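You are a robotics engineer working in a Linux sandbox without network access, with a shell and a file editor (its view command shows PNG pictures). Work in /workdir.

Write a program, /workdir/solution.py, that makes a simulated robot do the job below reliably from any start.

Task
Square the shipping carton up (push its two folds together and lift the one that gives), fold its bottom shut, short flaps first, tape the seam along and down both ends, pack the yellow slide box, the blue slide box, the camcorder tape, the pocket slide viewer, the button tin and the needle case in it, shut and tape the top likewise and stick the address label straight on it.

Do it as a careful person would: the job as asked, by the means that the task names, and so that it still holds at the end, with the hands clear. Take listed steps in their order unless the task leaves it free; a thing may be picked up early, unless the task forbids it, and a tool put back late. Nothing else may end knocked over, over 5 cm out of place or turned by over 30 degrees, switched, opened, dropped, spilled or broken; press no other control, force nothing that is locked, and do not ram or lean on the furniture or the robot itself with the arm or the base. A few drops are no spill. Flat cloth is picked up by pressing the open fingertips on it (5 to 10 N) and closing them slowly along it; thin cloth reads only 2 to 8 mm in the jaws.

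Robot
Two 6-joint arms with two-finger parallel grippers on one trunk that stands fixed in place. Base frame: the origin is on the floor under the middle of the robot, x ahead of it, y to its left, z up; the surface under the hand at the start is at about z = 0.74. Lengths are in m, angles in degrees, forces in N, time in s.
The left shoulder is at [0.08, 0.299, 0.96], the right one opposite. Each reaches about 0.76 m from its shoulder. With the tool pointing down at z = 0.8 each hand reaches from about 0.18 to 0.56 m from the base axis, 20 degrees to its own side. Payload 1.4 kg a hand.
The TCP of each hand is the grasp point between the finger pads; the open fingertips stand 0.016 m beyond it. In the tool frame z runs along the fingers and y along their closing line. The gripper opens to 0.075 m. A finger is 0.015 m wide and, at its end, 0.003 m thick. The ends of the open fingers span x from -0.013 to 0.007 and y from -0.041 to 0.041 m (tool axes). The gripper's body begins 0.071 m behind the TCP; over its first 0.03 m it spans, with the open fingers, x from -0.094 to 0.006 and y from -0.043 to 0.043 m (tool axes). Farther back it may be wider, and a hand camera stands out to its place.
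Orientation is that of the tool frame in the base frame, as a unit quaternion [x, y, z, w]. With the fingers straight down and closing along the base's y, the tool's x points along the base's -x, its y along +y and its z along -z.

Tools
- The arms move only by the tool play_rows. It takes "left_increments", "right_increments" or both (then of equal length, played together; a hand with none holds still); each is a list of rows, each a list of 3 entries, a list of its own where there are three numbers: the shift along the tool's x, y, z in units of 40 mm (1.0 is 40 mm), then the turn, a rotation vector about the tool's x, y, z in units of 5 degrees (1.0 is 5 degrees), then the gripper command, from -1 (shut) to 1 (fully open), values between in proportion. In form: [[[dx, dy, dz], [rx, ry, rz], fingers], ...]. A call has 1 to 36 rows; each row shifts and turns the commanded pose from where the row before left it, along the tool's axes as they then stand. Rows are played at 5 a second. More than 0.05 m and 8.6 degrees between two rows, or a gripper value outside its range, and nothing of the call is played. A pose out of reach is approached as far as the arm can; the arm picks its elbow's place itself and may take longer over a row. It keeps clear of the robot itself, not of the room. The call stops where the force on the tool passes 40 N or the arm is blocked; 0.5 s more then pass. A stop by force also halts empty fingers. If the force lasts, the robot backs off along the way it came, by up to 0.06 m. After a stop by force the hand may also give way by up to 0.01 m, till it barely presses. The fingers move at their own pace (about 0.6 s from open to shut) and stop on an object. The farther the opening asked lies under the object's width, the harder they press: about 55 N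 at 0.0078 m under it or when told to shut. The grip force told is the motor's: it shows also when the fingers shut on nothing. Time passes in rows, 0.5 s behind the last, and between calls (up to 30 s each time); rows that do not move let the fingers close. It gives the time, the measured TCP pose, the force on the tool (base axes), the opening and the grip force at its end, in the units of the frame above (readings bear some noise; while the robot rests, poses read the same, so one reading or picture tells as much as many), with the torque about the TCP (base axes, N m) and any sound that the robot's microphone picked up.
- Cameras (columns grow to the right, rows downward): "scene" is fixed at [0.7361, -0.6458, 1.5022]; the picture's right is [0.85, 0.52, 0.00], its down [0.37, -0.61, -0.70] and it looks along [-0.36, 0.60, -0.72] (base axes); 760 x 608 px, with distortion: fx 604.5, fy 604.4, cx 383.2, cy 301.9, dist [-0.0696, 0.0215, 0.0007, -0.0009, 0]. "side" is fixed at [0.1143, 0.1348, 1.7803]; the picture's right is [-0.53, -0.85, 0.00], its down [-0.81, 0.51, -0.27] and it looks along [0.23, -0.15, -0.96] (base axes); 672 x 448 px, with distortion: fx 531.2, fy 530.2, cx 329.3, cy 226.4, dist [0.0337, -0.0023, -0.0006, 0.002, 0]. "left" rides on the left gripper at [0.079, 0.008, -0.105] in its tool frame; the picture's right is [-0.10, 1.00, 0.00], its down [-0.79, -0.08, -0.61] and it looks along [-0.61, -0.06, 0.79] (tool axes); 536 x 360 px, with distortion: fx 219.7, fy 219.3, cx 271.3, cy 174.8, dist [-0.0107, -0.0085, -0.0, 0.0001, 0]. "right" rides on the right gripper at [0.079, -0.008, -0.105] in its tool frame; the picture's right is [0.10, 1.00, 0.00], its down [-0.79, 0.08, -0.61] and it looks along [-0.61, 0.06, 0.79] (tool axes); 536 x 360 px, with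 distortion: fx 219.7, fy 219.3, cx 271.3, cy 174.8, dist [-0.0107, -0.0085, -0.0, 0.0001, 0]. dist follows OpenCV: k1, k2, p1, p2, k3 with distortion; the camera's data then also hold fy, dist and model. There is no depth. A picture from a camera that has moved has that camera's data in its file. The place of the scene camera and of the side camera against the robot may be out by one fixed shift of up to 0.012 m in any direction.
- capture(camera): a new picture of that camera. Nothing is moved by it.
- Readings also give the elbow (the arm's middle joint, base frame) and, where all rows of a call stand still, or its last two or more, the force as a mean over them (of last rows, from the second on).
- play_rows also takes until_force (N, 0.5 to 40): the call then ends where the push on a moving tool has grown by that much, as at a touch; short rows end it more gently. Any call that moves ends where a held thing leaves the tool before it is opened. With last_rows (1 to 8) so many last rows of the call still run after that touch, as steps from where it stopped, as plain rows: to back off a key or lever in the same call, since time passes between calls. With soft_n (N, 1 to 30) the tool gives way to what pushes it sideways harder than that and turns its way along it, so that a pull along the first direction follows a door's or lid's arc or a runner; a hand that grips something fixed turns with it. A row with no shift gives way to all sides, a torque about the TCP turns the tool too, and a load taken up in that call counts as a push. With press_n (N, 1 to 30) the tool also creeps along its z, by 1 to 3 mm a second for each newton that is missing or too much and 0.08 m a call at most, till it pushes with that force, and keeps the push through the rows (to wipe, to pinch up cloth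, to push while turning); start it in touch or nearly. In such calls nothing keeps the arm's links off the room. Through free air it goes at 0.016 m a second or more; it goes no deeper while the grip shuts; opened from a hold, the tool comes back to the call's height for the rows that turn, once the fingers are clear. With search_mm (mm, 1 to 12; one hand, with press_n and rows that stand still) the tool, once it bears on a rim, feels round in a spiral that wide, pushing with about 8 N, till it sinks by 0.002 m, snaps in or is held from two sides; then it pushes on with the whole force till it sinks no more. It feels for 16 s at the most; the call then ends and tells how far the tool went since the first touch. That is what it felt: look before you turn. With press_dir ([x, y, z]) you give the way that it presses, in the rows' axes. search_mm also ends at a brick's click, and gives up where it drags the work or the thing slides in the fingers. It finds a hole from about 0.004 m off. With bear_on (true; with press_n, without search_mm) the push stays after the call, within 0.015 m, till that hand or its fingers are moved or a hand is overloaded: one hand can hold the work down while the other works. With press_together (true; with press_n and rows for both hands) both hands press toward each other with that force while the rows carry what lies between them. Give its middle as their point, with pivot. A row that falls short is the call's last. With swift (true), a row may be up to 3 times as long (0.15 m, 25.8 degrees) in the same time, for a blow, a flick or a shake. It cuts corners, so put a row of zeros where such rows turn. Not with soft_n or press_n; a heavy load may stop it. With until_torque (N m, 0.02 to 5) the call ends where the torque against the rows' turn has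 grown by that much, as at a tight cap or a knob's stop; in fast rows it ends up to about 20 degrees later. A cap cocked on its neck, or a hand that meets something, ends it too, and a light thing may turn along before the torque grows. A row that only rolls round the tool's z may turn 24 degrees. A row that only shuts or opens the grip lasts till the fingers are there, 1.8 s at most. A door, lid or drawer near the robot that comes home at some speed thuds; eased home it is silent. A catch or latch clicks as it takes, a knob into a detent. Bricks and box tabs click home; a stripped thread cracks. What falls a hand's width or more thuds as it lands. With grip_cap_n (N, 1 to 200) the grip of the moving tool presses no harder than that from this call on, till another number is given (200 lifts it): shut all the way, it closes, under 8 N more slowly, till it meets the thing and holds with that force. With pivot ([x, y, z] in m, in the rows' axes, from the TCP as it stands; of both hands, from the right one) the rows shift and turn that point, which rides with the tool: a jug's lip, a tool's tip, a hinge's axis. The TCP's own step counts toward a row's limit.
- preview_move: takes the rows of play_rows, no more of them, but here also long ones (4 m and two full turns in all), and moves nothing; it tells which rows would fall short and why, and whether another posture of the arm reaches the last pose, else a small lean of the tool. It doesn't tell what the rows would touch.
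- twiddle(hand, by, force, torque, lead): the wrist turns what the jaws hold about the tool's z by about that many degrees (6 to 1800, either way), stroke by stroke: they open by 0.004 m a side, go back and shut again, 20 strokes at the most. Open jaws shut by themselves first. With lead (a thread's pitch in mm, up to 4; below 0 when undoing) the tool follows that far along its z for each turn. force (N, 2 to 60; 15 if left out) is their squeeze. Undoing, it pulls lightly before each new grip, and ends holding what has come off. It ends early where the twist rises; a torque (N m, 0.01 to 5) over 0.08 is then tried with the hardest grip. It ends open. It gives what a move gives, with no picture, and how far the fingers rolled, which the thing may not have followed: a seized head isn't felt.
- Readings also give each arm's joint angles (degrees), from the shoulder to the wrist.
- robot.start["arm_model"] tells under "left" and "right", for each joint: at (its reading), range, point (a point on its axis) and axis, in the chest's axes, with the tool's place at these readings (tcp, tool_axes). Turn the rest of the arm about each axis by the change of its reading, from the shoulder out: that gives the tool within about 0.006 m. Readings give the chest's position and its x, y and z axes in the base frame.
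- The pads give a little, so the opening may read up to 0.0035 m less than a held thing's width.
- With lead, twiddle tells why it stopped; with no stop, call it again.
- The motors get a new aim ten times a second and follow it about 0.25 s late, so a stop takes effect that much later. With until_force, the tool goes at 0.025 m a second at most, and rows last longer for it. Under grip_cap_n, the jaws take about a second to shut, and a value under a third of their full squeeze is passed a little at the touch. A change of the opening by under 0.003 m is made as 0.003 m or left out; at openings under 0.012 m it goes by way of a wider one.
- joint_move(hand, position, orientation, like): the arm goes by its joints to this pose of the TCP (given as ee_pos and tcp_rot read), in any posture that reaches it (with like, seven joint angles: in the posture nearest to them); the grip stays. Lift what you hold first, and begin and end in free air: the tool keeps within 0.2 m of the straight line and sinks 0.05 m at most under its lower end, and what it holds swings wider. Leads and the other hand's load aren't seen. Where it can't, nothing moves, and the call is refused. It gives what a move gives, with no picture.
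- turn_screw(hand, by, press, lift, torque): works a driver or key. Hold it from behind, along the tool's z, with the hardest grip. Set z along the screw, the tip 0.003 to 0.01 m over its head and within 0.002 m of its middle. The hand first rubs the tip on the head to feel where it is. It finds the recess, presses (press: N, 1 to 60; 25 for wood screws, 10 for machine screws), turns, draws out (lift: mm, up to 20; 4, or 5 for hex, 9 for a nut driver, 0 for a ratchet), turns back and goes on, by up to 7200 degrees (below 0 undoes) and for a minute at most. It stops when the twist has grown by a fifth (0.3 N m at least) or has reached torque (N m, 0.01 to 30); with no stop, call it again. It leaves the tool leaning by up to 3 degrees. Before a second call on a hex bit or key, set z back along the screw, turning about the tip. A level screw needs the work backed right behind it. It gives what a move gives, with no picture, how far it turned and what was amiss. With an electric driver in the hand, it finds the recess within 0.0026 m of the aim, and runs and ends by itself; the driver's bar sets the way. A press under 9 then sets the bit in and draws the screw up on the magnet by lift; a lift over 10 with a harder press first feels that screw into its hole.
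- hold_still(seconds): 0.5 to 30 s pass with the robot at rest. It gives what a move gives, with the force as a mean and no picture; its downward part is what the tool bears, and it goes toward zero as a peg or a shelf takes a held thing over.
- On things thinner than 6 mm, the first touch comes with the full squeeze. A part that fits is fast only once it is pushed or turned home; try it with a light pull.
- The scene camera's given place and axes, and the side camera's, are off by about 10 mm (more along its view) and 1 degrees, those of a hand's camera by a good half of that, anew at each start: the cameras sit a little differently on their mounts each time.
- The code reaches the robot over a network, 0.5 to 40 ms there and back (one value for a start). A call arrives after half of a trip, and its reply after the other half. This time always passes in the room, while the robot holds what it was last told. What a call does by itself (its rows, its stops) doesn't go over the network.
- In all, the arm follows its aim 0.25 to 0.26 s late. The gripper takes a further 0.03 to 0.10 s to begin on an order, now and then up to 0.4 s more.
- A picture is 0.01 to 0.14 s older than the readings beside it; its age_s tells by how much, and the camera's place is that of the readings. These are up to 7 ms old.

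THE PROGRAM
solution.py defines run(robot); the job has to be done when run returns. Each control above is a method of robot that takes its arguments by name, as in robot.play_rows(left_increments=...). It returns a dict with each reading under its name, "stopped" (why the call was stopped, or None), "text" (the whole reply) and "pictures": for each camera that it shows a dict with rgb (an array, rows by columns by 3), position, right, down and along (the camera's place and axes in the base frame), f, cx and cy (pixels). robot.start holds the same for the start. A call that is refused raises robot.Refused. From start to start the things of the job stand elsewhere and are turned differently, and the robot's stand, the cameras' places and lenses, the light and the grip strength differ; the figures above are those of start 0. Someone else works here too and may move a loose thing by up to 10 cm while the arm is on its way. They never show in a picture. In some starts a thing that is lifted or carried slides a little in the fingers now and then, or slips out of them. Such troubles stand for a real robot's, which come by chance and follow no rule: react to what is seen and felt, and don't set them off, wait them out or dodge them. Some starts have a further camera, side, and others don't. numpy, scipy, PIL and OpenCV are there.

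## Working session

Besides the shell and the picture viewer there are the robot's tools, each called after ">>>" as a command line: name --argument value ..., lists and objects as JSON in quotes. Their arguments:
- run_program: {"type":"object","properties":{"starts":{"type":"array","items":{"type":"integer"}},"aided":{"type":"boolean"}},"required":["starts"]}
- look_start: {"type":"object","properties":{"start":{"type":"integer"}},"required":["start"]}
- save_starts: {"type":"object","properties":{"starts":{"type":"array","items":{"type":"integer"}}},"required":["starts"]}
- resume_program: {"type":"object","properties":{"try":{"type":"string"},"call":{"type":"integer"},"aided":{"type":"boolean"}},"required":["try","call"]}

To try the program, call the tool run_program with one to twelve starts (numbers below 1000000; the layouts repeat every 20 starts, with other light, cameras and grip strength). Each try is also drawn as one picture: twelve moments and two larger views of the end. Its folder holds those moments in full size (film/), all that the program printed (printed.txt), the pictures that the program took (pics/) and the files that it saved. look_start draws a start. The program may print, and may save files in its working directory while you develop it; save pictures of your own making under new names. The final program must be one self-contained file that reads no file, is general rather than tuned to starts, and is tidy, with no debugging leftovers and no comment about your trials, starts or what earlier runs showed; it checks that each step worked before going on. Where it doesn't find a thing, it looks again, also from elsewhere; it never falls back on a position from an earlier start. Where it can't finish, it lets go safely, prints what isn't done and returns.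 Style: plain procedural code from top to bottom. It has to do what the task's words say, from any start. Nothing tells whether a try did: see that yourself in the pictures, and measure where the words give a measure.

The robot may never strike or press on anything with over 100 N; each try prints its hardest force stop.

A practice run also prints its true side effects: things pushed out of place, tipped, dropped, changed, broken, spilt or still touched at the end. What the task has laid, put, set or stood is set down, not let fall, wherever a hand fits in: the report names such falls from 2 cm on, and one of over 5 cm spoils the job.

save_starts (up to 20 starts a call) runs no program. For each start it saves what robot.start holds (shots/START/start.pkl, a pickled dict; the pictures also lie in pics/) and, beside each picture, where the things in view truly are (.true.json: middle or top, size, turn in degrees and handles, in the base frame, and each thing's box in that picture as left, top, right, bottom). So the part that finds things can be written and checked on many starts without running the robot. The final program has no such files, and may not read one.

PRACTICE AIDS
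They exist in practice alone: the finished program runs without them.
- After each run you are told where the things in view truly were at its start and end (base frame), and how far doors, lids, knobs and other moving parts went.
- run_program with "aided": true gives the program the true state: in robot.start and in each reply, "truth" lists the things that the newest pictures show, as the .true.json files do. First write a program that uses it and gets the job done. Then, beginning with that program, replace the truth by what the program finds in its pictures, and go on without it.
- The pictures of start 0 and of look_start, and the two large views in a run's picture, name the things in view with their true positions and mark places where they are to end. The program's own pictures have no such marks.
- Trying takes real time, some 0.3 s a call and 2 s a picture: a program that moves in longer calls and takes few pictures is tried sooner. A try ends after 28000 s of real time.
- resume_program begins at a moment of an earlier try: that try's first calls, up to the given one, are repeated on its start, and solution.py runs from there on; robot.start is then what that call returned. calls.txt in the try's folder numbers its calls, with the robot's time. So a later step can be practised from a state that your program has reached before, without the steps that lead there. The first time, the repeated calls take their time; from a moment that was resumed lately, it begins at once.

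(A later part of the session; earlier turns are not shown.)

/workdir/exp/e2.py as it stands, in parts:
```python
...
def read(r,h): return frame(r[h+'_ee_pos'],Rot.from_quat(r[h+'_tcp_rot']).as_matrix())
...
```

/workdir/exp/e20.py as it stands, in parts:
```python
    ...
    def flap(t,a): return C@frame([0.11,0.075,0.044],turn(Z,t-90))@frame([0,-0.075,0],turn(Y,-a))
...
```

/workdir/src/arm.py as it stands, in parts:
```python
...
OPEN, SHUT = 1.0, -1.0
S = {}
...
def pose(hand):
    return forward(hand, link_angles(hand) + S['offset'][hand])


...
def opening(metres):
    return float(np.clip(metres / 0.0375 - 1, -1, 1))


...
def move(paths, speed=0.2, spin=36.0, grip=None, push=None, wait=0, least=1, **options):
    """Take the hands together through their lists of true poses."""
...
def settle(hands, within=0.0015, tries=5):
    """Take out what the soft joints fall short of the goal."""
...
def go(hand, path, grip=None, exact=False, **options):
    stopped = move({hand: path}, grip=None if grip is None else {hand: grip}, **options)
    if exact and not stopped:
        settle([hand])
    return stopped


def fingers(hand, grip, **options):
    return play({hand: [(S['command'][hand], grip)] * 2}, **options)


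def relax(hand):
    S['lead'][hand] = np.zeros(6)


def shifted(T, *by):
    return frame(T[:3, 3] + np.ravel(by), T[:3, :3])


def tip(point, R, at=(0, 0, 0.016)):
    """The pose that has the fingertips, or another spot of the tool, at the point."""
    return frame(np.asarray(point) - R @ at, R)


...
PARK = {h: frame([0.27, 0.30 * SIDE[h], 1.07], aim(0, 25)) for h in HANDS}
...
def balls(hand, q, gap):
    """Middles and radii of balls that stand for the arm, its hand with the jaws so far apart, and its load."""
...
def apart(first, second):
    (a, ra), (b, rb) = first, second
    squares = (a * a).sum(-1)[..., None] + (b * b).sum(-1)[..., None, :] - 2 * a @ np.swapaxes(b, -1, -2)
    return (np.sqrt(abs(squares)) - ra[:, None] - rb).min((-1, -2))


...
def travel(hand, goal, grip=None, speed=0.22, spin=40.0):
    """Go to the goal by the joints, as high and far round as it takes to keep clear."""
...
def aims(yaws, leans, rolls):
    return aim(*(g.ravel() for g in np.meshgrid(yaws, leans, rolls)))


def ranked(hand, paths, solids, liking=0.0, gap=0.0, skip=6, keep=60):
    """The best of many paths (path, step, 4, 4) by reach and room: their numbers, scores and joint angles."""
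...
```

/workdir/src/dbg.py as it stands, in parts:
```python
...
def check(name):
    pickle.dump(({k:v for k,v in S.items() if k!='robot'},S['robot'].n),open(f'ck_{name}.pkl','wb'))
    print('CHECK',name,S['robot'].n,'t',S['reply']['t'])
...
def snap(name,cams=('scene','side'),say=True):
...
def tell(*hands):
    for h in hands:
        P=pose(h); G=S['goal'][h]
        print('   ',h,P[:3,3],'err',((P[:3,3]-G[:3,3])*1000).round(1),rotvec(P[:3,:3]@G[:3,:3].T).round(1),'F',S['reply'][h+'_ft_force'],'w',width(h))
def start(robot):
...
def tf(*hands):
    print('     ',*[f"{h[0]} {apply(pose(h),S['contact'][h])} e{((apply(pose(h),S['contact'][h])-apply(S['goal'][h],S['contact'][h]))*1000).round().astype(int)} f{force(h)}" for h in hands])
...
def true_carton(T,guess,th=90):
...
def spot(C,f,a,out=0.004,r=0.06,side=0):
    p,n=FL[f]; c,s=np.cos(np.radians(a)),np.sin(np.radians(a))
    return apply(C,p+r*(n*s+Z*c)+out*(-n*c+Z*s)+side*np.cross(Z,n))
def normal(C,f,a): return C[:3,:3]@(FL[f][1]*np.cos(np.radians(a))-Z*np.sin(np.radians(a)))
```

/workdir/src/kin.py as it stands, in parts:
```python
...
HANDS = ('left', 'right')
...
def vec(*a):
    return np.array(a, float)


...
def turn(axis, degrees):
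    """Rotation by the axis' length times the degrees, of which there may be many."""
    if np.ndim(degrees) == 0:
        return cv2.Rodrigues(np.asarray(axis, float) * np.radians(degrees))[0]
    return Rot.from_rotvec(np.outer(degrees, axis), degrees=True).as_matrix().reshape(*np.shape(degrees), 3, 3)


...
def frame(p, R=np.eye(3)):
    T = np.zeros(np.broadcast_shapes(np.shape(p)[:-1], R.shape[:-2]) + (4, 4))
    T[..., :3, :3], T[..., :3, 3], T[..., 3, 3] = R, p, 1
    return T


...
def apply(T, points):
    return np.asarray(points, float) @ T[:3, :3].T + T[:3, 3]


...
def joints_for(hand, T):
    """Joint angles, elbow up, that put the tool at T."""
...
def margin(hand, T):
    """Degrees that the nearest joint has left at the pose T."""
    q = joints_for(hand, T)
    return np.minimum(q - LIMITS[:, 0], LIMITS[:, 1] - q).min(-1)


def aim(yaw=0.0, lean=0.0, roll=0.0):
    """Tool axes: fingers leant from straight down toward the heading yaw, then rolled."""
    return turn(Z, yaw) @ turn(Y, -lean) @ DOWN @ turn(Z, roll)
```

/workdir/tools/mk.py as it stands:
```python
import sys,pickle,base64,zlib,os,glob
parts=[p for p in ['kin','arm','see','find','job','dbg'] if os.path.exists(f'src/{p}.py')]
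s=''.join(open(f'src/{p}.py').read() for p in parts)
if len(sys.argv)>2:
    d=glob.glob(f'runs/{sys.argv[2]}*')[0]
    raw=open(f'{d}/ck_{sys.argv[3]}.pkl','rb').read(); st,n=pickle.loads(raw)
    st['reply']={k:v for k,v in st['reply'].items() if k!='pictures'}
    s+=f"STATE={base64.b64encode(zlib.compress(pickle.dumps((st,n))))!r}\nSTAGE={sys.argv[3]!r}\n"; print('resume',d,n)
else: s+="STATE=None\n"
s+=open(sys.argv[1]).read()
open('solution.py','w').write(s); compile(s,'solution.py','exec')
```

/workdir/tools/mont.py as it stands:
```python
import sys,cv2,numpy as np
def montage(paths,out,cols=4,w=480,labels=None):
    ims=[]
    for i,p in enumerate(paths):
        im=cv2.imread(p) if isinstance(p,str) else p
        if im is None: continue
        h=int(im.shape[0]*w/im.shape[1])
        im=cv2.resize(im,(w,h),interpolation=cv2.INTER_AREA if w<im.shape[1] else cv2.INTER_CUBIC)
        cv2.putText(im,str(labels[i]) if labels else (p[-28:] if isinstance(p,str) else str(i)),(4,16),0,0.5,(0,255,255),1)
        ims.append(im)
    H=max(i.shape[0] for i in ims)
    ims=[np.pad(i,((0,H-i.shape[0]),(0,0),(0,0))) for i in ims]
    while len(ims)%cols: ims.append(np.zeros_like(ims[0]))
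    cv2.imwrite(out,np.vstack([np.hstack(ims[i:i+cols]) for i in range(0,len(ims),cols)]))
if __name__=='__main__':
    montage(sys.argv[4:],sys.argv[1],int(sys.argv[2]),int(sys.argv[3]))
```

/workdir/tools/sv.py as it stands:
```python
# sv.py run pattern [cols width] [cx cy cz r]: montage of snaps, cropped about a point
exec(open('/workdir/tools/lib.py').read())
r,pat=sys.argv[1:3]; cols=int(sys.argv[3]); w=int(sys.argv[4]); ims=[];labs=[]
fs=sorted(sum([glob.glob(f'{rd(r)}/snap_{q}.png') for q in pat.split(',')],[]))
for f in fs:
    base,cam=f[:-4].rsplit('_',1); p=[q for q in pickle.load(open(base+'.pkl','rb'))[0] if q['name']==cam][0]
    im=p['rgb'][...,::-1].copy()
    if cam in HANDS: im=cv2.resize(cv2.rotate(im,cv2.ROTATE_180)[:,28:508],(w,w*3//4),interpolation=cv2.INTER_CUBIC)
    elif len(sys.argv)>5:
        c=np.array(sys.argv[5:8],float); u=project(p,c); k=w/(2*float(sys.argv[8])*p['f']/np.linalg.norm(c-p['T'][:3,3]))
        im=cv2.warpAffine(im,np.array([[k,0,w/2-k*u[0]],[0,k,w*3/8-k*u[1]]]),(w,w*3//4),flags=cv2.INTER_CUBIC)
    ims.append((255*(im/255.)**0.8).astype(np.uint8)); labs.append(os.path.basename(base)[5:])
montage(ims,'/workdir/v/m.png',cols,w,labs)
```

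View /workdir/v/m.png

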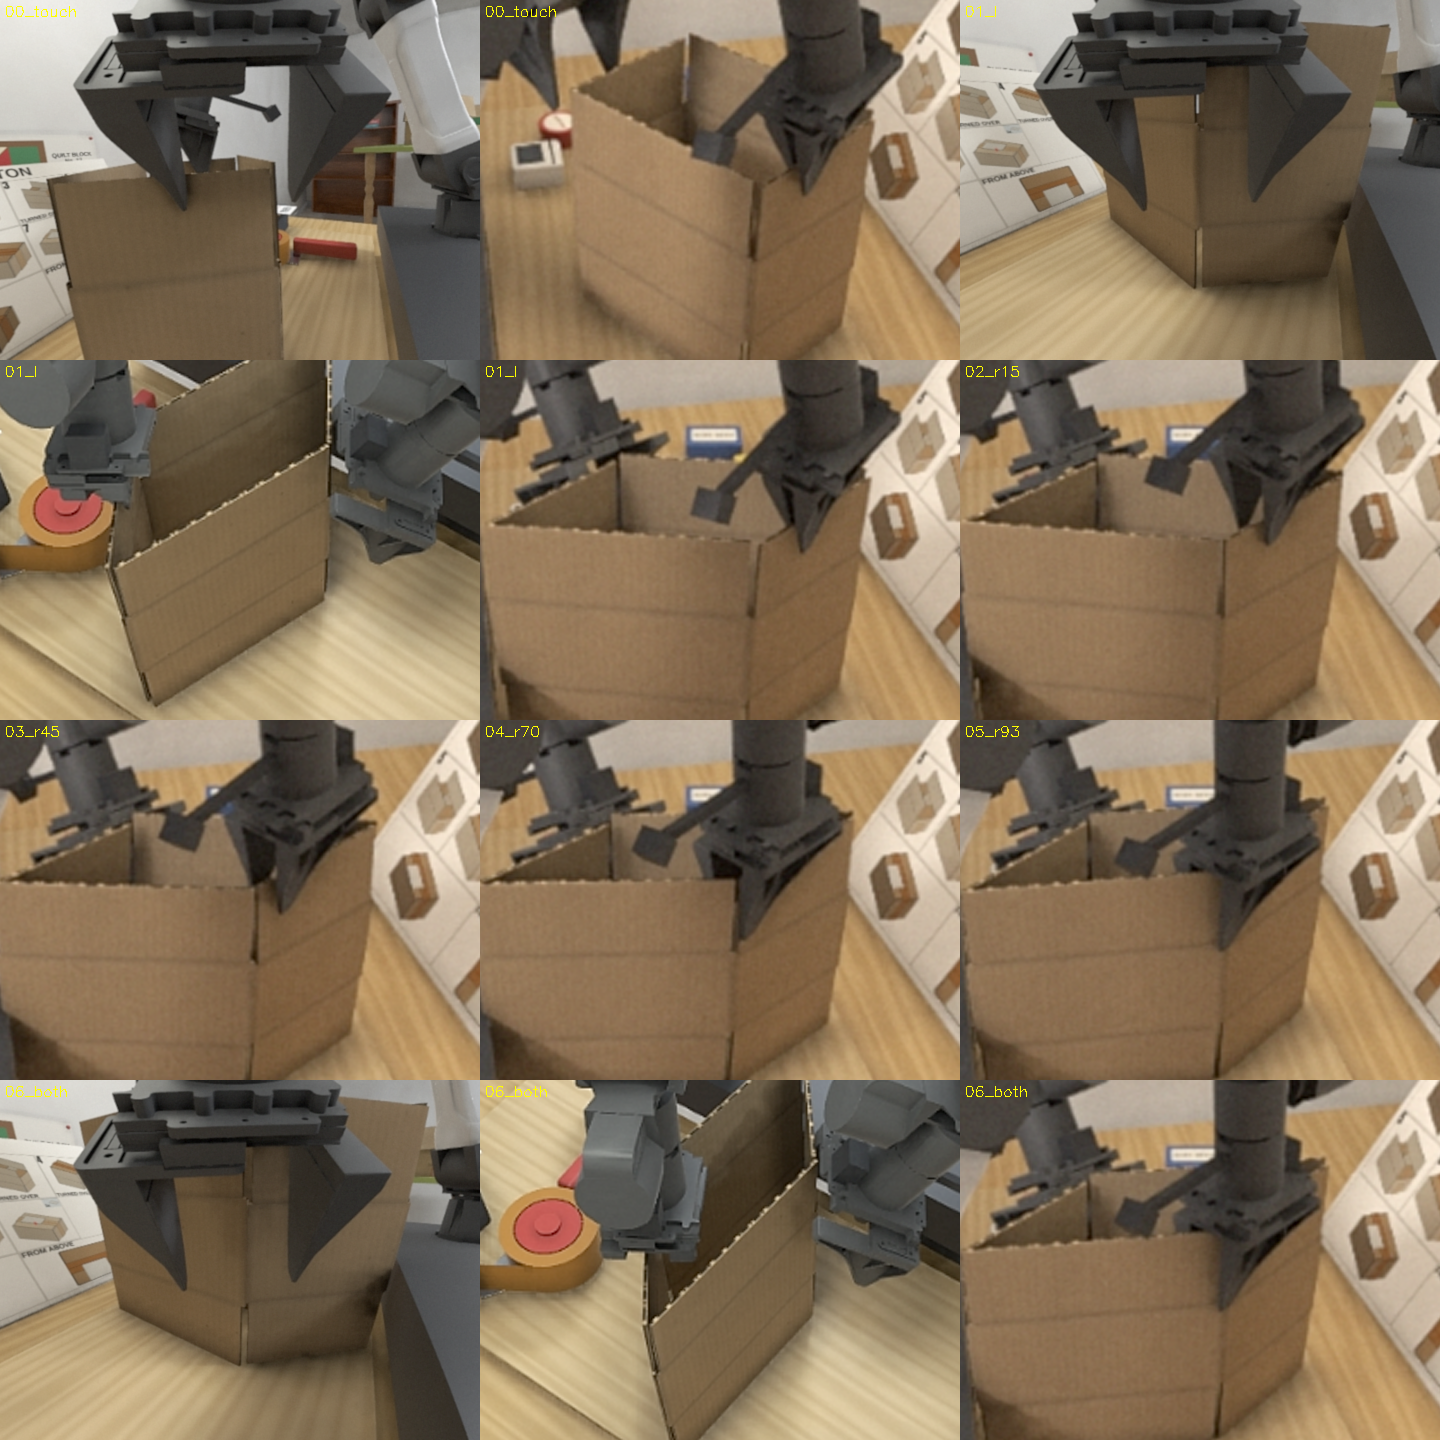

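```bash
cd /workdir
cat > exp/e25.py <<'E'
def run(robot):
    st=start(robot); L='left'; R='right'
    C,th=S['C']; RC=C[:3,:3]
    def fl(T,n): return T.get(f'shipping carton {n} bottom flap',{}).get('now',90)
    S['solids']={'carton':(C,(0.11,0.075,0.125))}
    I=C@tip([-0.058,0.022,0.042],aim(180,45,180),[-0.007,0,0.016])
    Q=RC@aim(20,45); S['contact']={L:vec(0,0,0.016),R:vec(-0.05,0,-0.027)}
    def F(a,out=0.004): return tip(spot(C,'front',a,out,0.06,0.08),Q)
    print(margin(R,I),margin(R,shifted(I,0,0,0.09)),[margin(L,F(a)) for a in(0,50,90)],[apart(balls(L,joints_for(L,F(a)),0),balls(R,joints_for(R,I),0)) for a in(0,50)])
    travel(L,F(0,0.025),grip=SHUT); travel(R,shifted(I,0,0,0.09),grip=SHUT); go(R,shifted(I,0,0,0.04),speed=0.08); settle(HANDS); snap('pre',['side','scene','left'])
    f=6
    for k in range(3):
        go(R,I,push={R:-f*Z},speed=0.05,least=2); T=snap('i%d'%k,['side','left']); tf(R); tell(R)
        e=(apply(pose(R),S['contact'][R])-apply(I,S['contact'][R]))[2]
        if e<0.002: break
        f+=min(e*500,5)
    check('iron')
    go(L,F(0,0.008),speed=0.05)
    for a in (15,32,50):
        p=min(3+a/8,7)*normal(C,'front',a); move({L:F(a),R:I},push={L:p,R:-f*Z+p*[-.6,-.6,0]},speed=0.07,least=2); T=snap('f%d'%a,['side','scene','left']); tf(*HANDS)
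    true_carton(T,C); check('half')
    if fl(T,'front')<30: return
    go(R,[shifted(I,0,0,0.04),shifted(I,RC@vec(0.03,0,0.1))],speed=0.1); snap('out',['side'])
    for a in (70,90):
        go(L,F(a),push={L:a/8*normal(C,'front',a)},speed=0.07,least=2); T=snap('f%d'%a,['side','scene']); tf(L)
    C,th=S['C']=true_carton(T,C); check('front')
    A=aims(range(0,360,15),(0,10,20,30,40,50),range(0,360,15)); S['contact'][R]=vec(0,0,0.016)
    paths=tip(np.array([spot(C,'back',a,o,0.06,0.05) for a,o in((0,0.025),(90,0))]),A[:,None])
    k,sc,_=ranked(R,paths,[(C,(0.11,0.075,0.05)),(C@frame([-0.14,0,0.15]),(0.07,0.08,0.1))],A[:,:,2]@normal(C,'back',0)); P=A[k[0]]; print(sc[0],(RC.T@P).T[[0,2]])
    def B(a,out=0.004): return tip(spot(C,'back',a,out,0.06,0.05),P)
    travel(R,shifted(B(0,0.025),0,0,0.04)); go(R,B(0,0.02),exact=True); go(R,B(0,0.008))
    for a in (20,45,70,90):
        go(R,B(a),push={R:max(5,a/8)*normal(C,'back',a)},speed=0.07,least=2); T=snap('b%d'%a,['side','scene']); tf(*HANDS)
    C,th=S['C']=true_carton(T,C); check('both')
E
python3 tools/mk.py exp/e25.py 039 two; cat tools/lib.py; cat exp/e9.py
```

```text
resume runs/039_start14 214
import sys,pickle,glob,os,json
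sys.path.insert(0,'/workdir/tools')
from mont import montage
for _p in ['kin','arm','see','find','job']:
    if os.path.exists(f'/workdir/src/{_p}.py'): exec(compile(open(f'/workdir/src/{_p}.py').read(),_p+'.py','exec'))
np.set_printoptions(precision=3,suppress=True,linewidth=200)
def rd(r): return glob.glob(f'/workdir/runs/{r}*')[0]
def snaps(r,pat='*'): return [pickle.load(open(f,'rb')) for f in sorted(glob.glob(f'{rd(r)}/snap_{pat}.pkl'))]
def plan(p,x0,x1,y0,y1,z,step,tick=0.02,T=np.eye(4)):
    im=sample(p,apply(T,grid(x0,x1,y0,y1,z,step)))[...,::-1].copy()
    for x in np.arange(np.ceil(x0/tick)*tick,x1,tick):
        cv2.putText(im,'%d'%round(x*1000),(0,int((x1-x)/step)+4),0,0.4,(255,0,0),1)
        for y in np.arange(np.ceil(y0/tick)*tick,y1,tick):
            cv2.circle(im,(int(round((y1-y)/step)),int(round((x1-x)/step))),1,(255,255,0),-1)
    for y in np.arange(np.ceil(y0/tick)*tick,y1,tick): cv2.putText(im,'%d'%round(y*1000),(int((y1-y)/step)-12,10),0,0.4,(255,0,0),1)
    return im
def survey_of(r):
    st,n=pickle.load(open(rd(r)+'/ck_cal.pkl','rb')); S.update(st)
    pics,_=pickle.load(open(rd(r)+'/survey.pkl','rb'))
    for p in pics: p['T']=S['fixed'][p['name']] if p['name'] in S['fixed'] else forward(p['name'],p['q']+S['offset'][p['name']])@S['mount'][p['name']]
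    return pics
def tri(obs):
    H=np.zeros((3,3)); g=np.zeros(3)
    for p,uv in obs:
        r=p['T'][:3,:3]@bearings(p,uv)[0]; A=np.eye(3)-np.outer(r,r); H+=A; g+=A@p['T'][:3,3]
    return np.linalg.solve(H,g)
def cloud(pics):
    F=[features(p,S['free'].get(p['name'],np.full(p['rgb'].shape[:2],255,np.uint8))) for p in pics]; out=[]
    for i in range(len(pics)):
        for j in range(i):
            A,B=pics[i]['T'],pics[j]['T']; a,b=matches(F[i],F[j],A,B)
            if len(a)==0: continue
            ra,rb=a@A[:3,:3].T,b@B[:3,:3].T; d=B[:3,3]-A[:3,3]; c=(ra*rb).sum(1)
            s=(ra@d-c*(rb@d))/(1-c*c); t=(c*(ra@d)-rb@d)/(1-c*c); P=A[:3,3]+ra*s[:,None]; Q=B[:3,3]+rb*t[:,None]
            k=(c<0.96)&(np.linalg.norm(P-Q,axis=1)<0.002); out.append(np.c_[(P+Q)[k]/2,np.tile([i,j],(k.sum(),1))])
    return np.vstack(out)
def truth_of(i):
    T={}
    for f in glob.glob(f'/workdir/shots/{i}/pics/*.true.json'):
        d=json.load(open(f))
        for t in (d if isinstance(d,list) else d['things']): T[t['name']]=t
    return T
ROLLER=vec(0.142,-0.037,0)
def gun_at(p,head,b):
    R=turn(Z,head)@turn(Y,b)@turn(X,90)
    return frame(p-R@ROLLER,R)
def gs(name,cams=('scene','side')):
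    T=snap(name,cams); g=T.get('red tape gun',{}); G=pose('right')@inverse(S['H'])
    print('   gun',g.get('centre'),g.get('yaw'),g.get('tilt'),'exp',G[:3,3],'roller',apply(G,ROLLER),'F',force('right',apply(inverse(S['H']),ROLLER)),S['reply']['right_ft_force'],S['reply']['right_wrist_torque'],'w',width('right'),[n for n in T if 'tape' in n and n not in('red tape gun','camcorder tape')])
def run(robot):
    st=start(robot)
    cx,cy,_=S['truth0']['shipping carton']['centre']
    head=-90; u=turn(Z,head)@X; p=vec(0.40,cy-0.15,0.773); R='right'
    def load(w): S['load'][R]=(vec(0,0,w),apply(inverse(S['H']),[0.02,0,0]))
    if st=='cal':
        anchor(R)
        G=frame([0.354,-0.315,0.778],turn(Z,5)); H=S['H']=frame([-0.045,-0.017,-0.002],aim(0,0))
        swing({R:shifted(G@H,0,0,0.07)},grip={R:opening(0.05)})
        go(R,G@H,speed=0.06,exact=True); gs('at',[R,'scene'])
        fingers(R,SHUT); print(S['reply']['right_grasp_force']); gs('grip',['scene'])
        relax(R); go(R,shifted(G@H,0,0,0.12),speed=0.06); gs('lift',['scene',R]); print(force(R,apply(inverse(H),[0.03,0,0]))); tell(R)
        load(5)
        G=frame([0.33,-0.12,0.790],turn(Z,110))
        go(R,[shifted(G@H,0,0,0.08),G@H],speed=0.08); load(0); go(R,shifted(G@H,0,0,-0.003)); fingers(R,opening(0.05)); go(R,shifted(G@H,0,0,0.08))
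        g=snap('parked')['red tape gun']; print(g); G=frame(g['centre'],turn(Z,g['yaw']))
        H=S['H']=frame([-0.04,-0.017,-0.002],aim(0,10,180))
        swing({R:shifted(G@H,0,0,0.08)}); go(R,G@H,speed=0.06,exact=True); fingers(R,SHUT); gs('grip',[R,'scene'])
        relax(R); load(5); go(R,shifted(G@H,0,0,0.14),speed=0.06)
        swing({R:gun_at(p+0.05*Z,head,70)@H},speed=0.12,spin=25); settle([R]); gs('over',[R,'scene']); tell(R)
        check('over')
    H=S['H']
    go(R,gun_at(p,head,70)@H,speed=0.04); gs('touch')
    move({R:S['goal'][R]},push={R:[0,0,-6]},least=3); gs('press')
    for d in (0.02,0.05,0.1):
        go(R,gun_at(p-u*d,head,70)@H,speed=0.04,push={R:[0,0,-6]}); gs('roll',[R,'scene'])
    check('rolled')
    go(R,gun_at(p-u*0.13+Z*0.02,head,70)@H,speed=0.04); gs('up',[R,'scene'])
    go(R,gun_at(p-u*0.15,head,100)@H,speed=0.04); gs('up',[R,'scene'])
    for b in (120,135,145):
        go(R,gun_at(p-u*0.18,head,b)@H,speed=0.06,push={R:[0,0,-4]}); gs('b%d'%b,[R,'scene'])
    go(R,gun_at(p-u*0.21,head,145)@H,speed=0.04,push={R:[0,0,-4]}); gs('pull',[R,'scene'])
    go(R,gun_at(p-u*0.21+Z*0.05,head,130)@H,speed=0.04); gs('off',[R,'scene','side'])
```

>>> resume_program --try "039_start14" --call 214 --aided true

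```text
start 14: the program ran to its end; ended at 238 s after 27 calls; force stops 0; side effects: keep carton front bottom is still touched; keep carton back bottom is still touched; keep carton right bottom is still touched; picture: runs/043_start14/film.png
truly, at the start (base frame, m): shipping carton middle [0.313, 0.042, 0.751], turned -90.0 degrees; yellow slide box middle [0.533, 0.291, 0.762], turned 116.0 degrees; shipping carton inside top [0.271, 0.042, 0.827], turned -90.0 degrees; blue slide box middle [0.485, 0.381, 0.764], turned 169.0 degrees; camcorder tape middle [0.336, 0.228, 0.758], turned 0.0 degrees; pocket slide viewer middle [0.231, 0.227, 0.766], turned -90.0 degrees; button tin middle [0.268, 0.307, 0.762], turned -74.0 degrees; needle case middle [0.345, 0.374, 0.759], turned 103.0 degrees; address label middle [0.421, -0.457, 0.824], turned -90.0 degrees; shipping carton back bottom flap middle [0.227, -0.108, 0.76], turned to 0.0 degrees (shut 90.0, open 0.0); shipping carton back wall middle [0.314, -0.107, 0.76], turned to 178.0 degrees (shut 90.0, open 0.0); shipping carton front bottom flap middle [0.226, 0.042, 0.751], turned to 0.0 degrees (shut 90.0, open 0.0); packing board middle [0.343, -0.062, 0.744], turned -90.0 degrees; shipping carton left bottom flap middle [0.23, 0.077, 0.757], turned to 0.0 degrees (shut 90.0, open 0.0); shipping carton left wall middle [0.312, 0.078, 0.757], turned to 2.0 degrees (shut 90.0, open 0.0); shipping carton right bottom flap middle [0.232, -0.143, 0.753], turned to -0.0 degrees (shut 90.0, open 0.0)
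truly, at the end (base frame, m): shipping carton middle [0.337, -0.071, 0.876], turned -66.0 degrees; yellow slide box middle [0.533, 0.291, 0.762], turned 115.0 degrees; shipping carton inside top [0.408, -0.039, 0.915], turned -66.0 degrees; blue slide box middle [0.485, 0.381, 0.764], turned 169.0 degrees; camcorder tape middle [0.336, 0.228, 0.758], turned 0.0 degrees; pocket slide viewer middle [0.231, 0.227, 0.766], turned -90.0 degrees; button tin middle [0.268, 0.307, 0.762], turned -74.0 degrees; needle case middle [0.345, 0.374, 0.759], turned 103.0 degrees; address label middle [0.421, -0.457, 0.824], turned -90.0 degrees; shipping carton left bottom flap middle [0.378, 0.032, 0.915], turned to 94.2 degrees (shut 90.0, open 0.0); shipping carton front bottom flap middle [0.342, -0.069, 0.962], turned to 4.3 degrees (shut 90.0, open 0.0); shipping carton back bottom flap middle [0.475, -0.002, 0.957], turned to 2.8 degrees (shut 90.0, open 0.0); shipping carton left wall middle [0.36, 0.065, 0.873], turned to 92.4 degrees (shut 90.0, open 0.0); shipping carton right bottom flap middle [0.436, -0.106, 0.908], turned to 104.1 degrees (shut 90.0, open 0.0); shipping carton back wall middle [0.474, -0.003, 0.871], turned to 87.6 degrees (shut 90.0, open 0.0); shipping carton right wall middle [0.451, -0.139, 0.873], turned to 92.4 degrees (shut 90.0, open 0.0)
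truly, parts that move: shipping carton back bottom flap turns from 90 (shut) to 0 (open) degrees: 0 at the start, -0.8 to 5.5 on the way, 2.8 at the end; shipping carton back wall turns from 90 (shut) to 0 (open) degrees: 178 at the start, 87.6 to 178 on the way, 87.6 at the end; shipping carton front bottom flap turns from 90 (shut) to 0 (open) degrees: 0 at the start, 0 to 6.2 on the way, 4.3 at the end; shipping carton left bottom flap turns from 90 (shut) to 0 (open) degrees: 0 at the start, 0 to 101 on the way, 94.2 at the end; shipping carton left wall turns from 90 (shut) to 0 (open) degrees: 2 at the start, 2 to 92.4 on the way, 92.4 at the end; shipping carton right bottom flap turns from 90 (shut) to 0 (open) degrees: -0 at the start, -0 to 119.2 on the way, 104.1 at the end; shipping carton right wall turns from 90 (shut) to 0 (open) degrees: 91 at the start, 88 to 92.4 on the way, 92.4 at the end; shipping carton back top flap turns from 90 (shut) to 0 (open) degrees: 1.8 at the start, 1.7 to 1.8 on the way, 1.7 at the end
13.327566152556273 -6.036196530539101 [np.float64(58.28948114682139), np.float64(59.04490985864577), np.float64(52.09950686223513)] [np.float64(0.07277619862757166), np.float64(0.042704312351654644)]
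0 pre [0.317, -0.106, 0.873] -54.0 90 bbf=5 lbf=86 fbf=1 bw=90 rbf=64 lw=89 rw=89
  STOP 226 stopped in row 4 (right hand): the arm was blocked (forearm on something outside); the commanded pose is now the measured one
1 i0 [0.317, -0.103, 0.873] -57.0 90 lbf=101 bbf=1 bw=88 lw=91 fbf=0 rbf=119 btf=1
      r [ 0.411 -0.049  0.908] e[0 0 0] f[0. 0. 0.]
    right [ 0.375 -0.007  0.921] err [0. 0. 0.] [0. 0. 0.] F [1.2, -0.9, 2.9] w 0.0
CHECK iron 228 t 233.0
2 f15 [0.326, -0.094, 0.883] -60.0 94 lbf=94 bbf=0 fbf=3 lw=92 bw=87 rbf=105 ltf=1
      l [ 0.294 -0.021  0.982] e[ 9 12  2] f[ 4.  -0.1 -3.3] r [ 0.413 -0.055  0.922] e[ 9 -5  7] f[-4.2 -0.  -4.5]
3 f32 [0.333, -0.081, 0.879] -63.0 93 lbf=94 fbf=6 bbf=2 lw=92 bw=87 rbf=104 rw=92
      l [ 0.303 -0.006  0.968] e[ 4 17 -6] f[ 5.9 -0.1 -6. ] r [ 0.413 -0.056  0.921] e[10 -6  6] f[-5.1 -0.1 -5. ]
4 f50 [0.337, -0.071, 0.876] -66.0 92 lbf=94 fbf=4 bbf=2 lw=92 rbf=104 bw=87 rw=92
      l [0.304 0.005 0.948] e[ -7  19 -15] f[ 6.  -0.4 -6.8] r [ 0.413 -0.057  0.921] e[10 -6  5] f[-4.5  0.5 -5.1]
    carton [ 0.406 -0.037  0.874] x [ 0.408 -0.913 -0.001] z [0.031 0.013 0.999] head -65.9 th 92 res 0.0016
CHECK half 241 t 237.7
```

```bash
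cd /workdir && python3 tools/sv.py 043 '00*,01*,02*,04*' 3 480 0.384 -0.061 0.95 0.28
```

```text
(no output)
```

View /workdir/v/m.png

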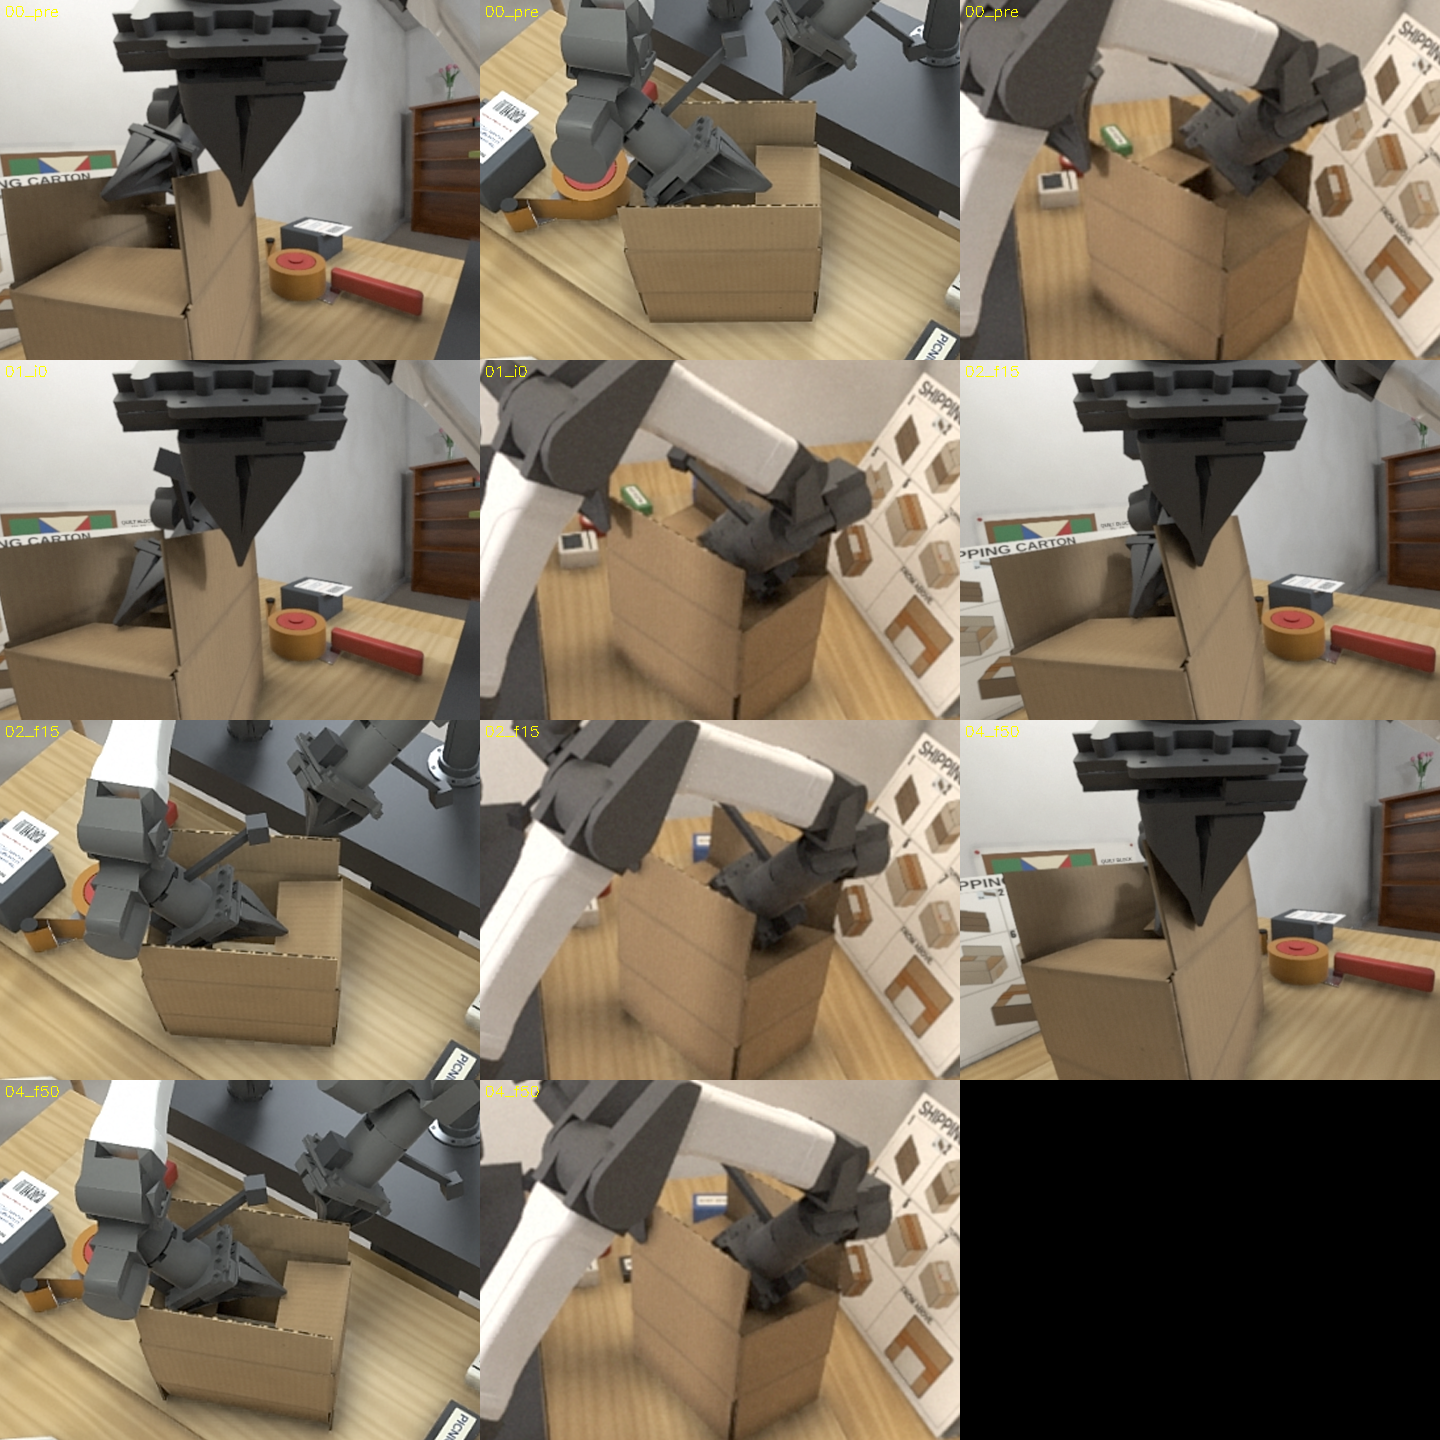

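```bash
cd /workdir
cat > exp/e26.py <<'E'
def run(robot):
    st=start(robot); L='left'; R='right'
    C,th=S['C']; RC=C[:3,:3]
    def fl(T,n): return T.get(f'shipping carton {n} bottom flap',{}).get('now',90)
    S['solids']={'carton':(C,(0.11,0.075,0.125))}
    I=C@tip([-0.058,0.022,0.045],aim(180,40,180),[-0.007,0,0.016])
    S['contact']={L:vec(0,0,0),R:vec(-0.05,0,-0.027)}
    def G(s,a): return C@frame([0,s*0.075,0.048],turn(X,s*a))@frame([-0.092,0,0.052],aim(0,55))
    print([margin(L,G(s,a)).round() for s in(-1,1) for a in(0,50,85)],[apart(balls(L,joints_for(L,G(-1,a)),0),balls(R,joints_for(R,I),0)).round(3) for a in(0,25,50)])
    travel(L,G(-1,0)@frame([0,0,-0.06]),grip=opening(0.03)); go(L,G(-1,0),speed=0.08,exact=True); fingers(L,SHUT)
    travel(R,shifted(I,0,0,0.09),grip=SHUT); go(R,shifted(I,0,0,0.04),speed=0.08); settle([R])
    go(R,I,push={R:-3*Z},speed=0.05,least=2); T=snap('i',['side','left']); tf(R); check('iron')
    for a in (25,48):
        go(L,[G(-1,a-12),G(-1,a)],push={L:-3*Z},spin=25); T=snap('f%d'%a,['side','scene']); tf(*HANDS)
    true_carton(T,C); check('half')
    if fl(T,'front')<25: return
    go(R,[shifted(I,0,0,0.04),shifted(I,RC@vec(0.03,0,0.09))],speed=0.1); snap('out',['side']); travel(R,PARK[R])
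    go(L,[G(-1,a) for a in(60,75,88)],push={L:-4*Z},spin=25); T=snap('f88',['side','scene']); tf(L); tell(L)
    go(L,[G(-1,a) for a in(75,60,45)]); fingers(L,opening(0.025)); go(L,G(-1,45)@frame([0,0,-0.06]))
    C,th=S['C']=true_carton(snap('front'),C); check('front')
    travel(L,G(1,0)@frame([0,0,-0.06]),grip=opening(0.03)); go(L,G(1,0),speed=0.08,exact=True); fingers(L,SHUT)
    go(L,[G(1,a) for a in(12,25)],push={L:-3*Z},spin=25)
    go(L,[G(1,a) for a in(40,55,70,88)],push={L:-4*Z},spin=25); T=snap('b88',['side','scene']); tf(L); tell(L)
    go(L,[G(1,a) for a in(75,60,45)]); fingers(L,opening(0.025)); go(L,G(1,45)@frame([0,0,-0.06]))
    C,th=S['C']=true_carton(snap('back'),C); check('creased')
E
python3 tools/mk.py exp/e26.py 039 two
```

```text
resume runs/039_start14 214
```

>>> resume_program --try "039_start14" --call 214 --aided true

```text
start 14: the program crashed; ended at 242 s after 24 calls; force stops 0; side effects: keep carton left bottom is still touched; keep carton front bottom is still touched; keep carton back bottom is still touched; keep carton right bottom is still touched; picture: runs/044_start14/film.png
truly, at the start (base frame, m): shipping carton middle [0.313, 0.042, 0.751], turned -90.0 degrees; yellow slide box middle [0.533, 0.291, 0.762], turned 116.0 degrees; shipping carton inside top [0.271, 0.042, 0.827], turned -90.0 degrees; blue slide box middle [0.485, 0.381, 0.764], turned 169.0 degrees; camcorder tape middle [0.336, 0.228, 0.758], turned 0.0 degrees; pocket slide viewer middle [0.231, 0.227, 0.766], turned -90.0 degrees; button tin middle [0.268, 0.307, 0.762], turned -74.0 degrees; needle case middle [0.345, 0.374, 0.759], turned 103.0 degrees; address label middle [0.421, -0.457, 0.824], turned -90.0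 degrees; shipping carton back bottom flap middle [0.227, -0.108, 0.76], turned to 0.0 degrees (shut 90.0, open 0.0); shipping carton back wall middle [0.314, -0.107, 0.76], turned to 178.0 degrees (shut 90.0, open 0.0); shipping carton front bottom flap middle [0.226, 0.042, 0.751], turned to 0.0 degrees (shut 90.0, open 0.0); packing board middle [0.343, -0.062, 0.744], turned -90.0 degrees; shipping carton left bottom flap middle [0.23, 0.077, 0.757], turned to 0.0 degrees (shut 90.0, open 0.0); shipping carton left wall middle [0.312, 0.078, 0.757], turned to 2.0 degrees (shut 90.0, open 0.0); shipping carton right bottom flap middle [0.232, -0.143, 0.753], turned to -0.0 degrees (shut 90.0, open 0.0)
truly, at the end (base frame, m): shipping carton middle [0.312, -0.109, 0.877], turned -56.0 degrees; yellow slide box middle [0.533, 0.291, 0.762], turned 115.0 degrees; shipping carton inside top [0.376, -0.066, 0.917], turned -56.0 degrees; blue slide box middle [0.485, 0.381, 0.764], turned 169.0 degrees; camcorder tape middle [0.336, 0.228, 0.758], turned 0.0 degrees; pocket slide viewer middle [0.231, 0.227, 0.766], turned -90.0 degrees; button tin middle [0.268, 0.307, 0.762], turned -74.0 degrees; needle case middle [0.345, 0.374, 0.759], turned 103.0 degrees; address label middle [0.421, -0.457, 0.824], turned -90.0 degrees; shipping carton left bottom flap middle [0.334, -0.006, 0.905], turned to 110.7 degrees (shut 90.0, open 0.0); shipping carton left wall middle [0.315, 0.024, 0.875], turned to 87.5 degrees (shut 90.0, open 0.0); shipping carton back wall middle [0.443, -0.029, 0.873], turned to 92.5 degrees (shut 90.0, open 0.0); shipping carton back bottom flap middle [0.446, -0.026, 0.959], turned to -2.7 degrees (shut 90.0, open 0.0); shipping carton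 front bottom flap middle [0.335, -0.093, 0.951], turned to 44.0 degrees (shut 90.0, open 0.0); shipping carton right bottom flap middle [0.422, -0.132, 0.903], turned to 115.3 degrees (shut 90.0, open 0.0); shipping carton left top flap middle [0.313, 0.022, 0.792], turned to 1.0 degrees (shut 90.0, open 0.0)
truly, parts that move: shipping carton back bottom flap turns from 90 (shut) to 0 (open) degrees: 0 at the start, -2.7 to 2.8 on the way, -2.7 at the end; shipping carton back wall turns from 90 (shut) to 0 (open) degrees: 178 at the start, 89 to 178 on the way, 92.5 at the end; shipping carton front bottom flap turns from 90 (shut) to 0 (open) degrees: 0 at the start, -0.2 to 44 on the way, 44 at the end; shipping carton left bottom flap turns from 90 (shut) to 0 (open) degrees: 0 at the start, 0 to 110.7 on the way, 110.7 at the end; shipping carton left wall turns from 90 (shut) to 0 (open) degrees: 2 at the start, 2 to 91 on the way, 87.5 at the end; shipping carton right bottom flap turns from 90 (shut) to 0 (open) degrees: -0 at the start, -0 to 115.3 on the way, 115.3 at the end; shipping carton right wall turns from 90 (shut) to 0 (open) degrees: 91 at the start, 87.4 to 91 on the way, 87.4 at the end; shipping carton left top flap turns from 90 (shut) to 0 (open) degrees: 1 at the start, 1 to 1 on the way, 1 at the end
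[np.float64(45.0), np.float64(39.0), np.float64(11.0), np.float64(52.0), np.float64(32.0), np.float64(2.0)] [np.float64(0.057), np.float64(0.036), np.float64(0.039)]
0 i [0.317, -0.11, 0.873] -56.0 90 lbf=102 bbf=0 fbf=0 lw=88 bw=91 rbf=107 ltf=1
      r [ 0.411 -0.046  0.933] e[8 5 9] f[ -7.6  -3.9 -10.3]
CHECK iron 232 t 238.2
1 f25 [0.316, -0.106, 0.873] -56.0 90 lbf=107 lw=87 bbf=0 fbf=23 bw=92 rbf=112 ltf=1
      l [ 0.281 -0.015  0.968] e[-6  3 -1] f[-1.3  4.2  0.6] r [ 0.401 -0.053  0.907] e[ -2  -3 -16] f[-7.2 -4.4 -5.2]
2 f48 [0.312, -0.109, 0.877] -56.0 91 lbf=110 lw=87 bw=92 bbf=-2 fbf=44 rbf=115 ltf=1
      l [ 0.291 -0.009  0.96 ] e[-10  -1   4] f[-0.5  9.   0.9] r [ 0.403 -0.055  0.905] e[  0  -5 -19] f[-7.5 -4.1 -3.3]
    carton [ 0.377 -0.068  0.875] x [ 0.558 -0.83   0.   ] z [0.021 0.015 1.   ] head -56.1 th 88 res 0.0021
CHECK half 238 t 241.9
Traceback (most recent call last):
  File "solution.py", line 681, in run
    go(R,[shifted(I,0,0,0.04),shifted(I,RC@vec(0.03,0,0.09))],speed=0.1); snap('out',['side']); travel(R,PARK[R])
    ~~^^^^^^^^^^^^^^^^^^^^^^^^^^^^^^^^^^^^^^^^^^^^^^^^^^^^^^^^^^^^^^^^^^
  File "solution.py", line 267, in go
    stopped = move({hand: path}, grip=None if grip is None else {hand: grip}, **options)
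  File "solution.py", line 232, in move
    raise Failed(f'the {h} arm cannot reach a pose on its way (joints {q.round()})')
<run_path>.Failed: the right arm cannot reach a pose on its way (joints [ 21.  45. -43. 100.  38.  71.])
```

```bash
cd /workdir && python3 - <<'E'
s=open('exp/e26.py').read()
a=s.index("    print([margin"); b=s.index("    go(R,[shifted(I,0,0,0.04)")
s=s[:a]+s[b:].replace("go(R,[shifted(I,0,0,0.04),shifted(I,RC@vec(0.03,0,0.09))],speed=0.1)","relax(R); go(R,[shifted(I,0,0,0.03),C@tip([-0.04,0.025,0.15],aim(155,45,160))],speed=0.1)")
open('exp/e27.py','w').write(s)
E
python3 tools/mk.py exp/e27.py 044 half
```

```text
resume runs/044_start14 238
```

>>> resume_program --try "044_start14" --call 238 --aided true

```text
start 14: the program ran to its end; ended at 272 s after 28 calls; force stops 0; side effects: none; picture: runs/045_start14/film.png
truly, at the start (base frame, m): shipping carton middle [0.313, 0.042, 0.751], turned -90.0 degrees; yellow slide box middle [0.533, 0.291, 0.762], turned 116.0 degrees; shipping carton inside top [0.271, 0.042, 0.827], turned -90.0 degrees; blue slide box middle [0.485, 0.381, 0.764], turned 169.0 degrees; camcorder tape middle [0.336, 0.228, 0.758], turned 0.0 degrees; pocket slide viewer middle [0.231, 0.227, 0.766], turned -90.0 degrees; button tin middle [0.268, 0.307, 0.762], turned -74.0 degrees; needle case middle [0.345, 0.374, 0.759], turned 103.0 degrees; address label middle [0.421, -0.457, 0.824], turned -90.0 degrees; shipping carton back bottom flap middle [0.227, -0.108, 0.76], turned to 0.0 degrees (shut 90.0, open 0.0); shipping carton back wall middle [0.314, -0.107, 0.76], turned to 178.0 degrees (shut 90.0, open 0.0); shipping carton front bottom flap middle [0.226, 0.042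, 0.751], turned to 0.0 degrees (shut 90.0, open 0.0); packing board middle [0.343, -0.062, 0.744], turned -90.0 degrees; shipping carton left bottom flap middle [0.23, 0.077, 0.757], turned to 0.0 degrees (shut 90.0, open 0.0); shipping carton left wall middle [0.312, 0.078, 0.757], turned to 2.0 degrees (shut 90.0, open 0.0); shipping carton right bottom flap middle [0.232, -0.143, 0.753], turned to -0.0 degrees (shut 90.0, open 0.0)
truly, at the end (base frame, m): shipping carton middle [0.366, -0.116, 0.873], turned -30.0 degrees; yellow slide box middle [0.534, 0.291, 0.762], turned 115.0 degrees; shipping carton inside top [0.405, -0.05, 0.915], turned -30.0 degrees; blue slide box middle [0.485, 0.381, 0.764], turned 169.0 degrees; camcorder tape middle [0.336, 0.228, 0.758], turned 0.0 degrees; pocket slide viewer middle [0.231, 0.227, 0.766], turned -90.0 degrees; button tin middle [0.268, 0.307, 0.762], turned -74.0 degrees; needle case middle [0.345, 0.374, 0.759], turned 103.0 degrees; address label middle [0.421, -0.457, 0.824], turned -90.0 degrees; shipping carton left bottom flap middle [0.341, -0.012, 0.92], turned to 86.2 degrees (shut 90.0, open 0.0); shipping carton left wall middle [0.308, 0.007, 0.873], turned to 90.1 degrees (shut 90.0, open 0.0); shipping carton back bottom flap middle [0.435, 0.004, 0.956], turned to 24.5 degrees (shut 90.0, open 0.0); shipping carton back wall middle [0.443, 0.017, 0.873], turned to 89.9 degrees (shut 90.0, open 0.0); shipping carton front bottom flap middle [0.373, -0.104, 0.957], turned to 21.0 degrees (shut 90.0, open 0.0); shipping carton left top flap middle [0.309, 0.006, 0.791], turned to 1.2 degrees (shut 90.0, open 0.0); shipping carton right bottom flap middle [0.469, -0.087, 0.922], turned to 82.8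 degrees (shut 90.0, open 0.0)
truly, parts that move: shipping carton back bottom flap turns from 90 (shut) to 0 (open) degrees: 0 at the start, -15.1 to 51.7 on the way, 24.5 at the end; shipping carton back wall turns from 90 (shut) to 0 (open) degrees: 178 at the start, 88.2 to 178 on the way, 89.9 at the end; shipping carton front bottom flap turns from 90 (shut) to 0 (open) degrees: 0 at the start, -0.2 to 66.4 on the way, 21 at the end; shipping carton left bottom flap turns from 90 (shut) to 0 (open) degrees: 0 at the start, 0 to 110.7 on the way, 86.2 at the end; shipping carton left wall turns from 90 (shut) to 0 (open) degrees: 2 at the start, 2 to 91.8 on the way, 90.1 at the end; shipping carton right bottom flap turns from 90 (shut) to 0 (open) degrees: -0 at the start, -0 to 115.3 on the way, 82.8 at the end; shipping carton right wall turns from 90 (shut) to 0 (open) degrees: 91 at the start, 87.4 to 91 on the way, 87.4 at the end; shipping carton left top flap turns from 90 (shut) to 0 (open) degrees: 1 at the start, 1 to 2.7 on the way, 1.2 at the end
0 out [0.315, -0.107, 0.88] -58.0 92 lbf=93 fbf=44 bbf=0 lw=87 rbf=83 bw=92 ltf=1
1 f88 [0.325, -0.115, 0.917] -58.0 102 lbf=89 lw=87 fbf=66 ltf=1 bbf=-15 bw=92 rbf=87
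      l [0.32  0.003 0.958] e[ 9  3 35] f[-0.8  1.1 -9.9]
    left [0.32  0.003 0.958] err [ 8.5  3.3 34.9] [ -4.5 -12.7   2.4] F [-0.2, 2.4, 14.9] w 0.0028
2 front [0.312, -0.105, 0.873] -60.0 90 lbf=88 lw=87 fbf=32 bbf=-2 ltf=1 bw=92 rbf=81
    carton [ 0.38  -0.068  0.873] x [ 0.504 -0.864 -0.003] z [ 0.003 -0.001  1.   ] head -59.7 th 87 res 0.0020
CHECK front 249 t 253.7
3 b88 [0.348, -0.14, 0.859] -66.0 55 lbf=88 bbf=51 lw=91 bw=88 fbf=12 ltf=2 rbf=85
      l [ 0.345 -0.012  0.97 ] e[ -9 -35  47] f[ 4.8  4.3 -3.7]
    left [ 0.345 -0.012  0.97 ] err [ -8.6 -34.7  47.4] [-7.4 -1.7 -7.7] F [-5.2, -4.7, 28.4] w 0.0028
4 back [0.366, -0.116, 0.873] -30.0 90 lbf=86 lw=90 bbf=24 bw=89 fbf=21 ltf=1 rbf=82
    carton [ 0.404 -0.049  0.873] x [ 0.864 -0.503 -0.001] z [0.002 0.001 1.   ] head -30.2 th 90 res 0.0019
CHECK creased 266 t 272.2
```

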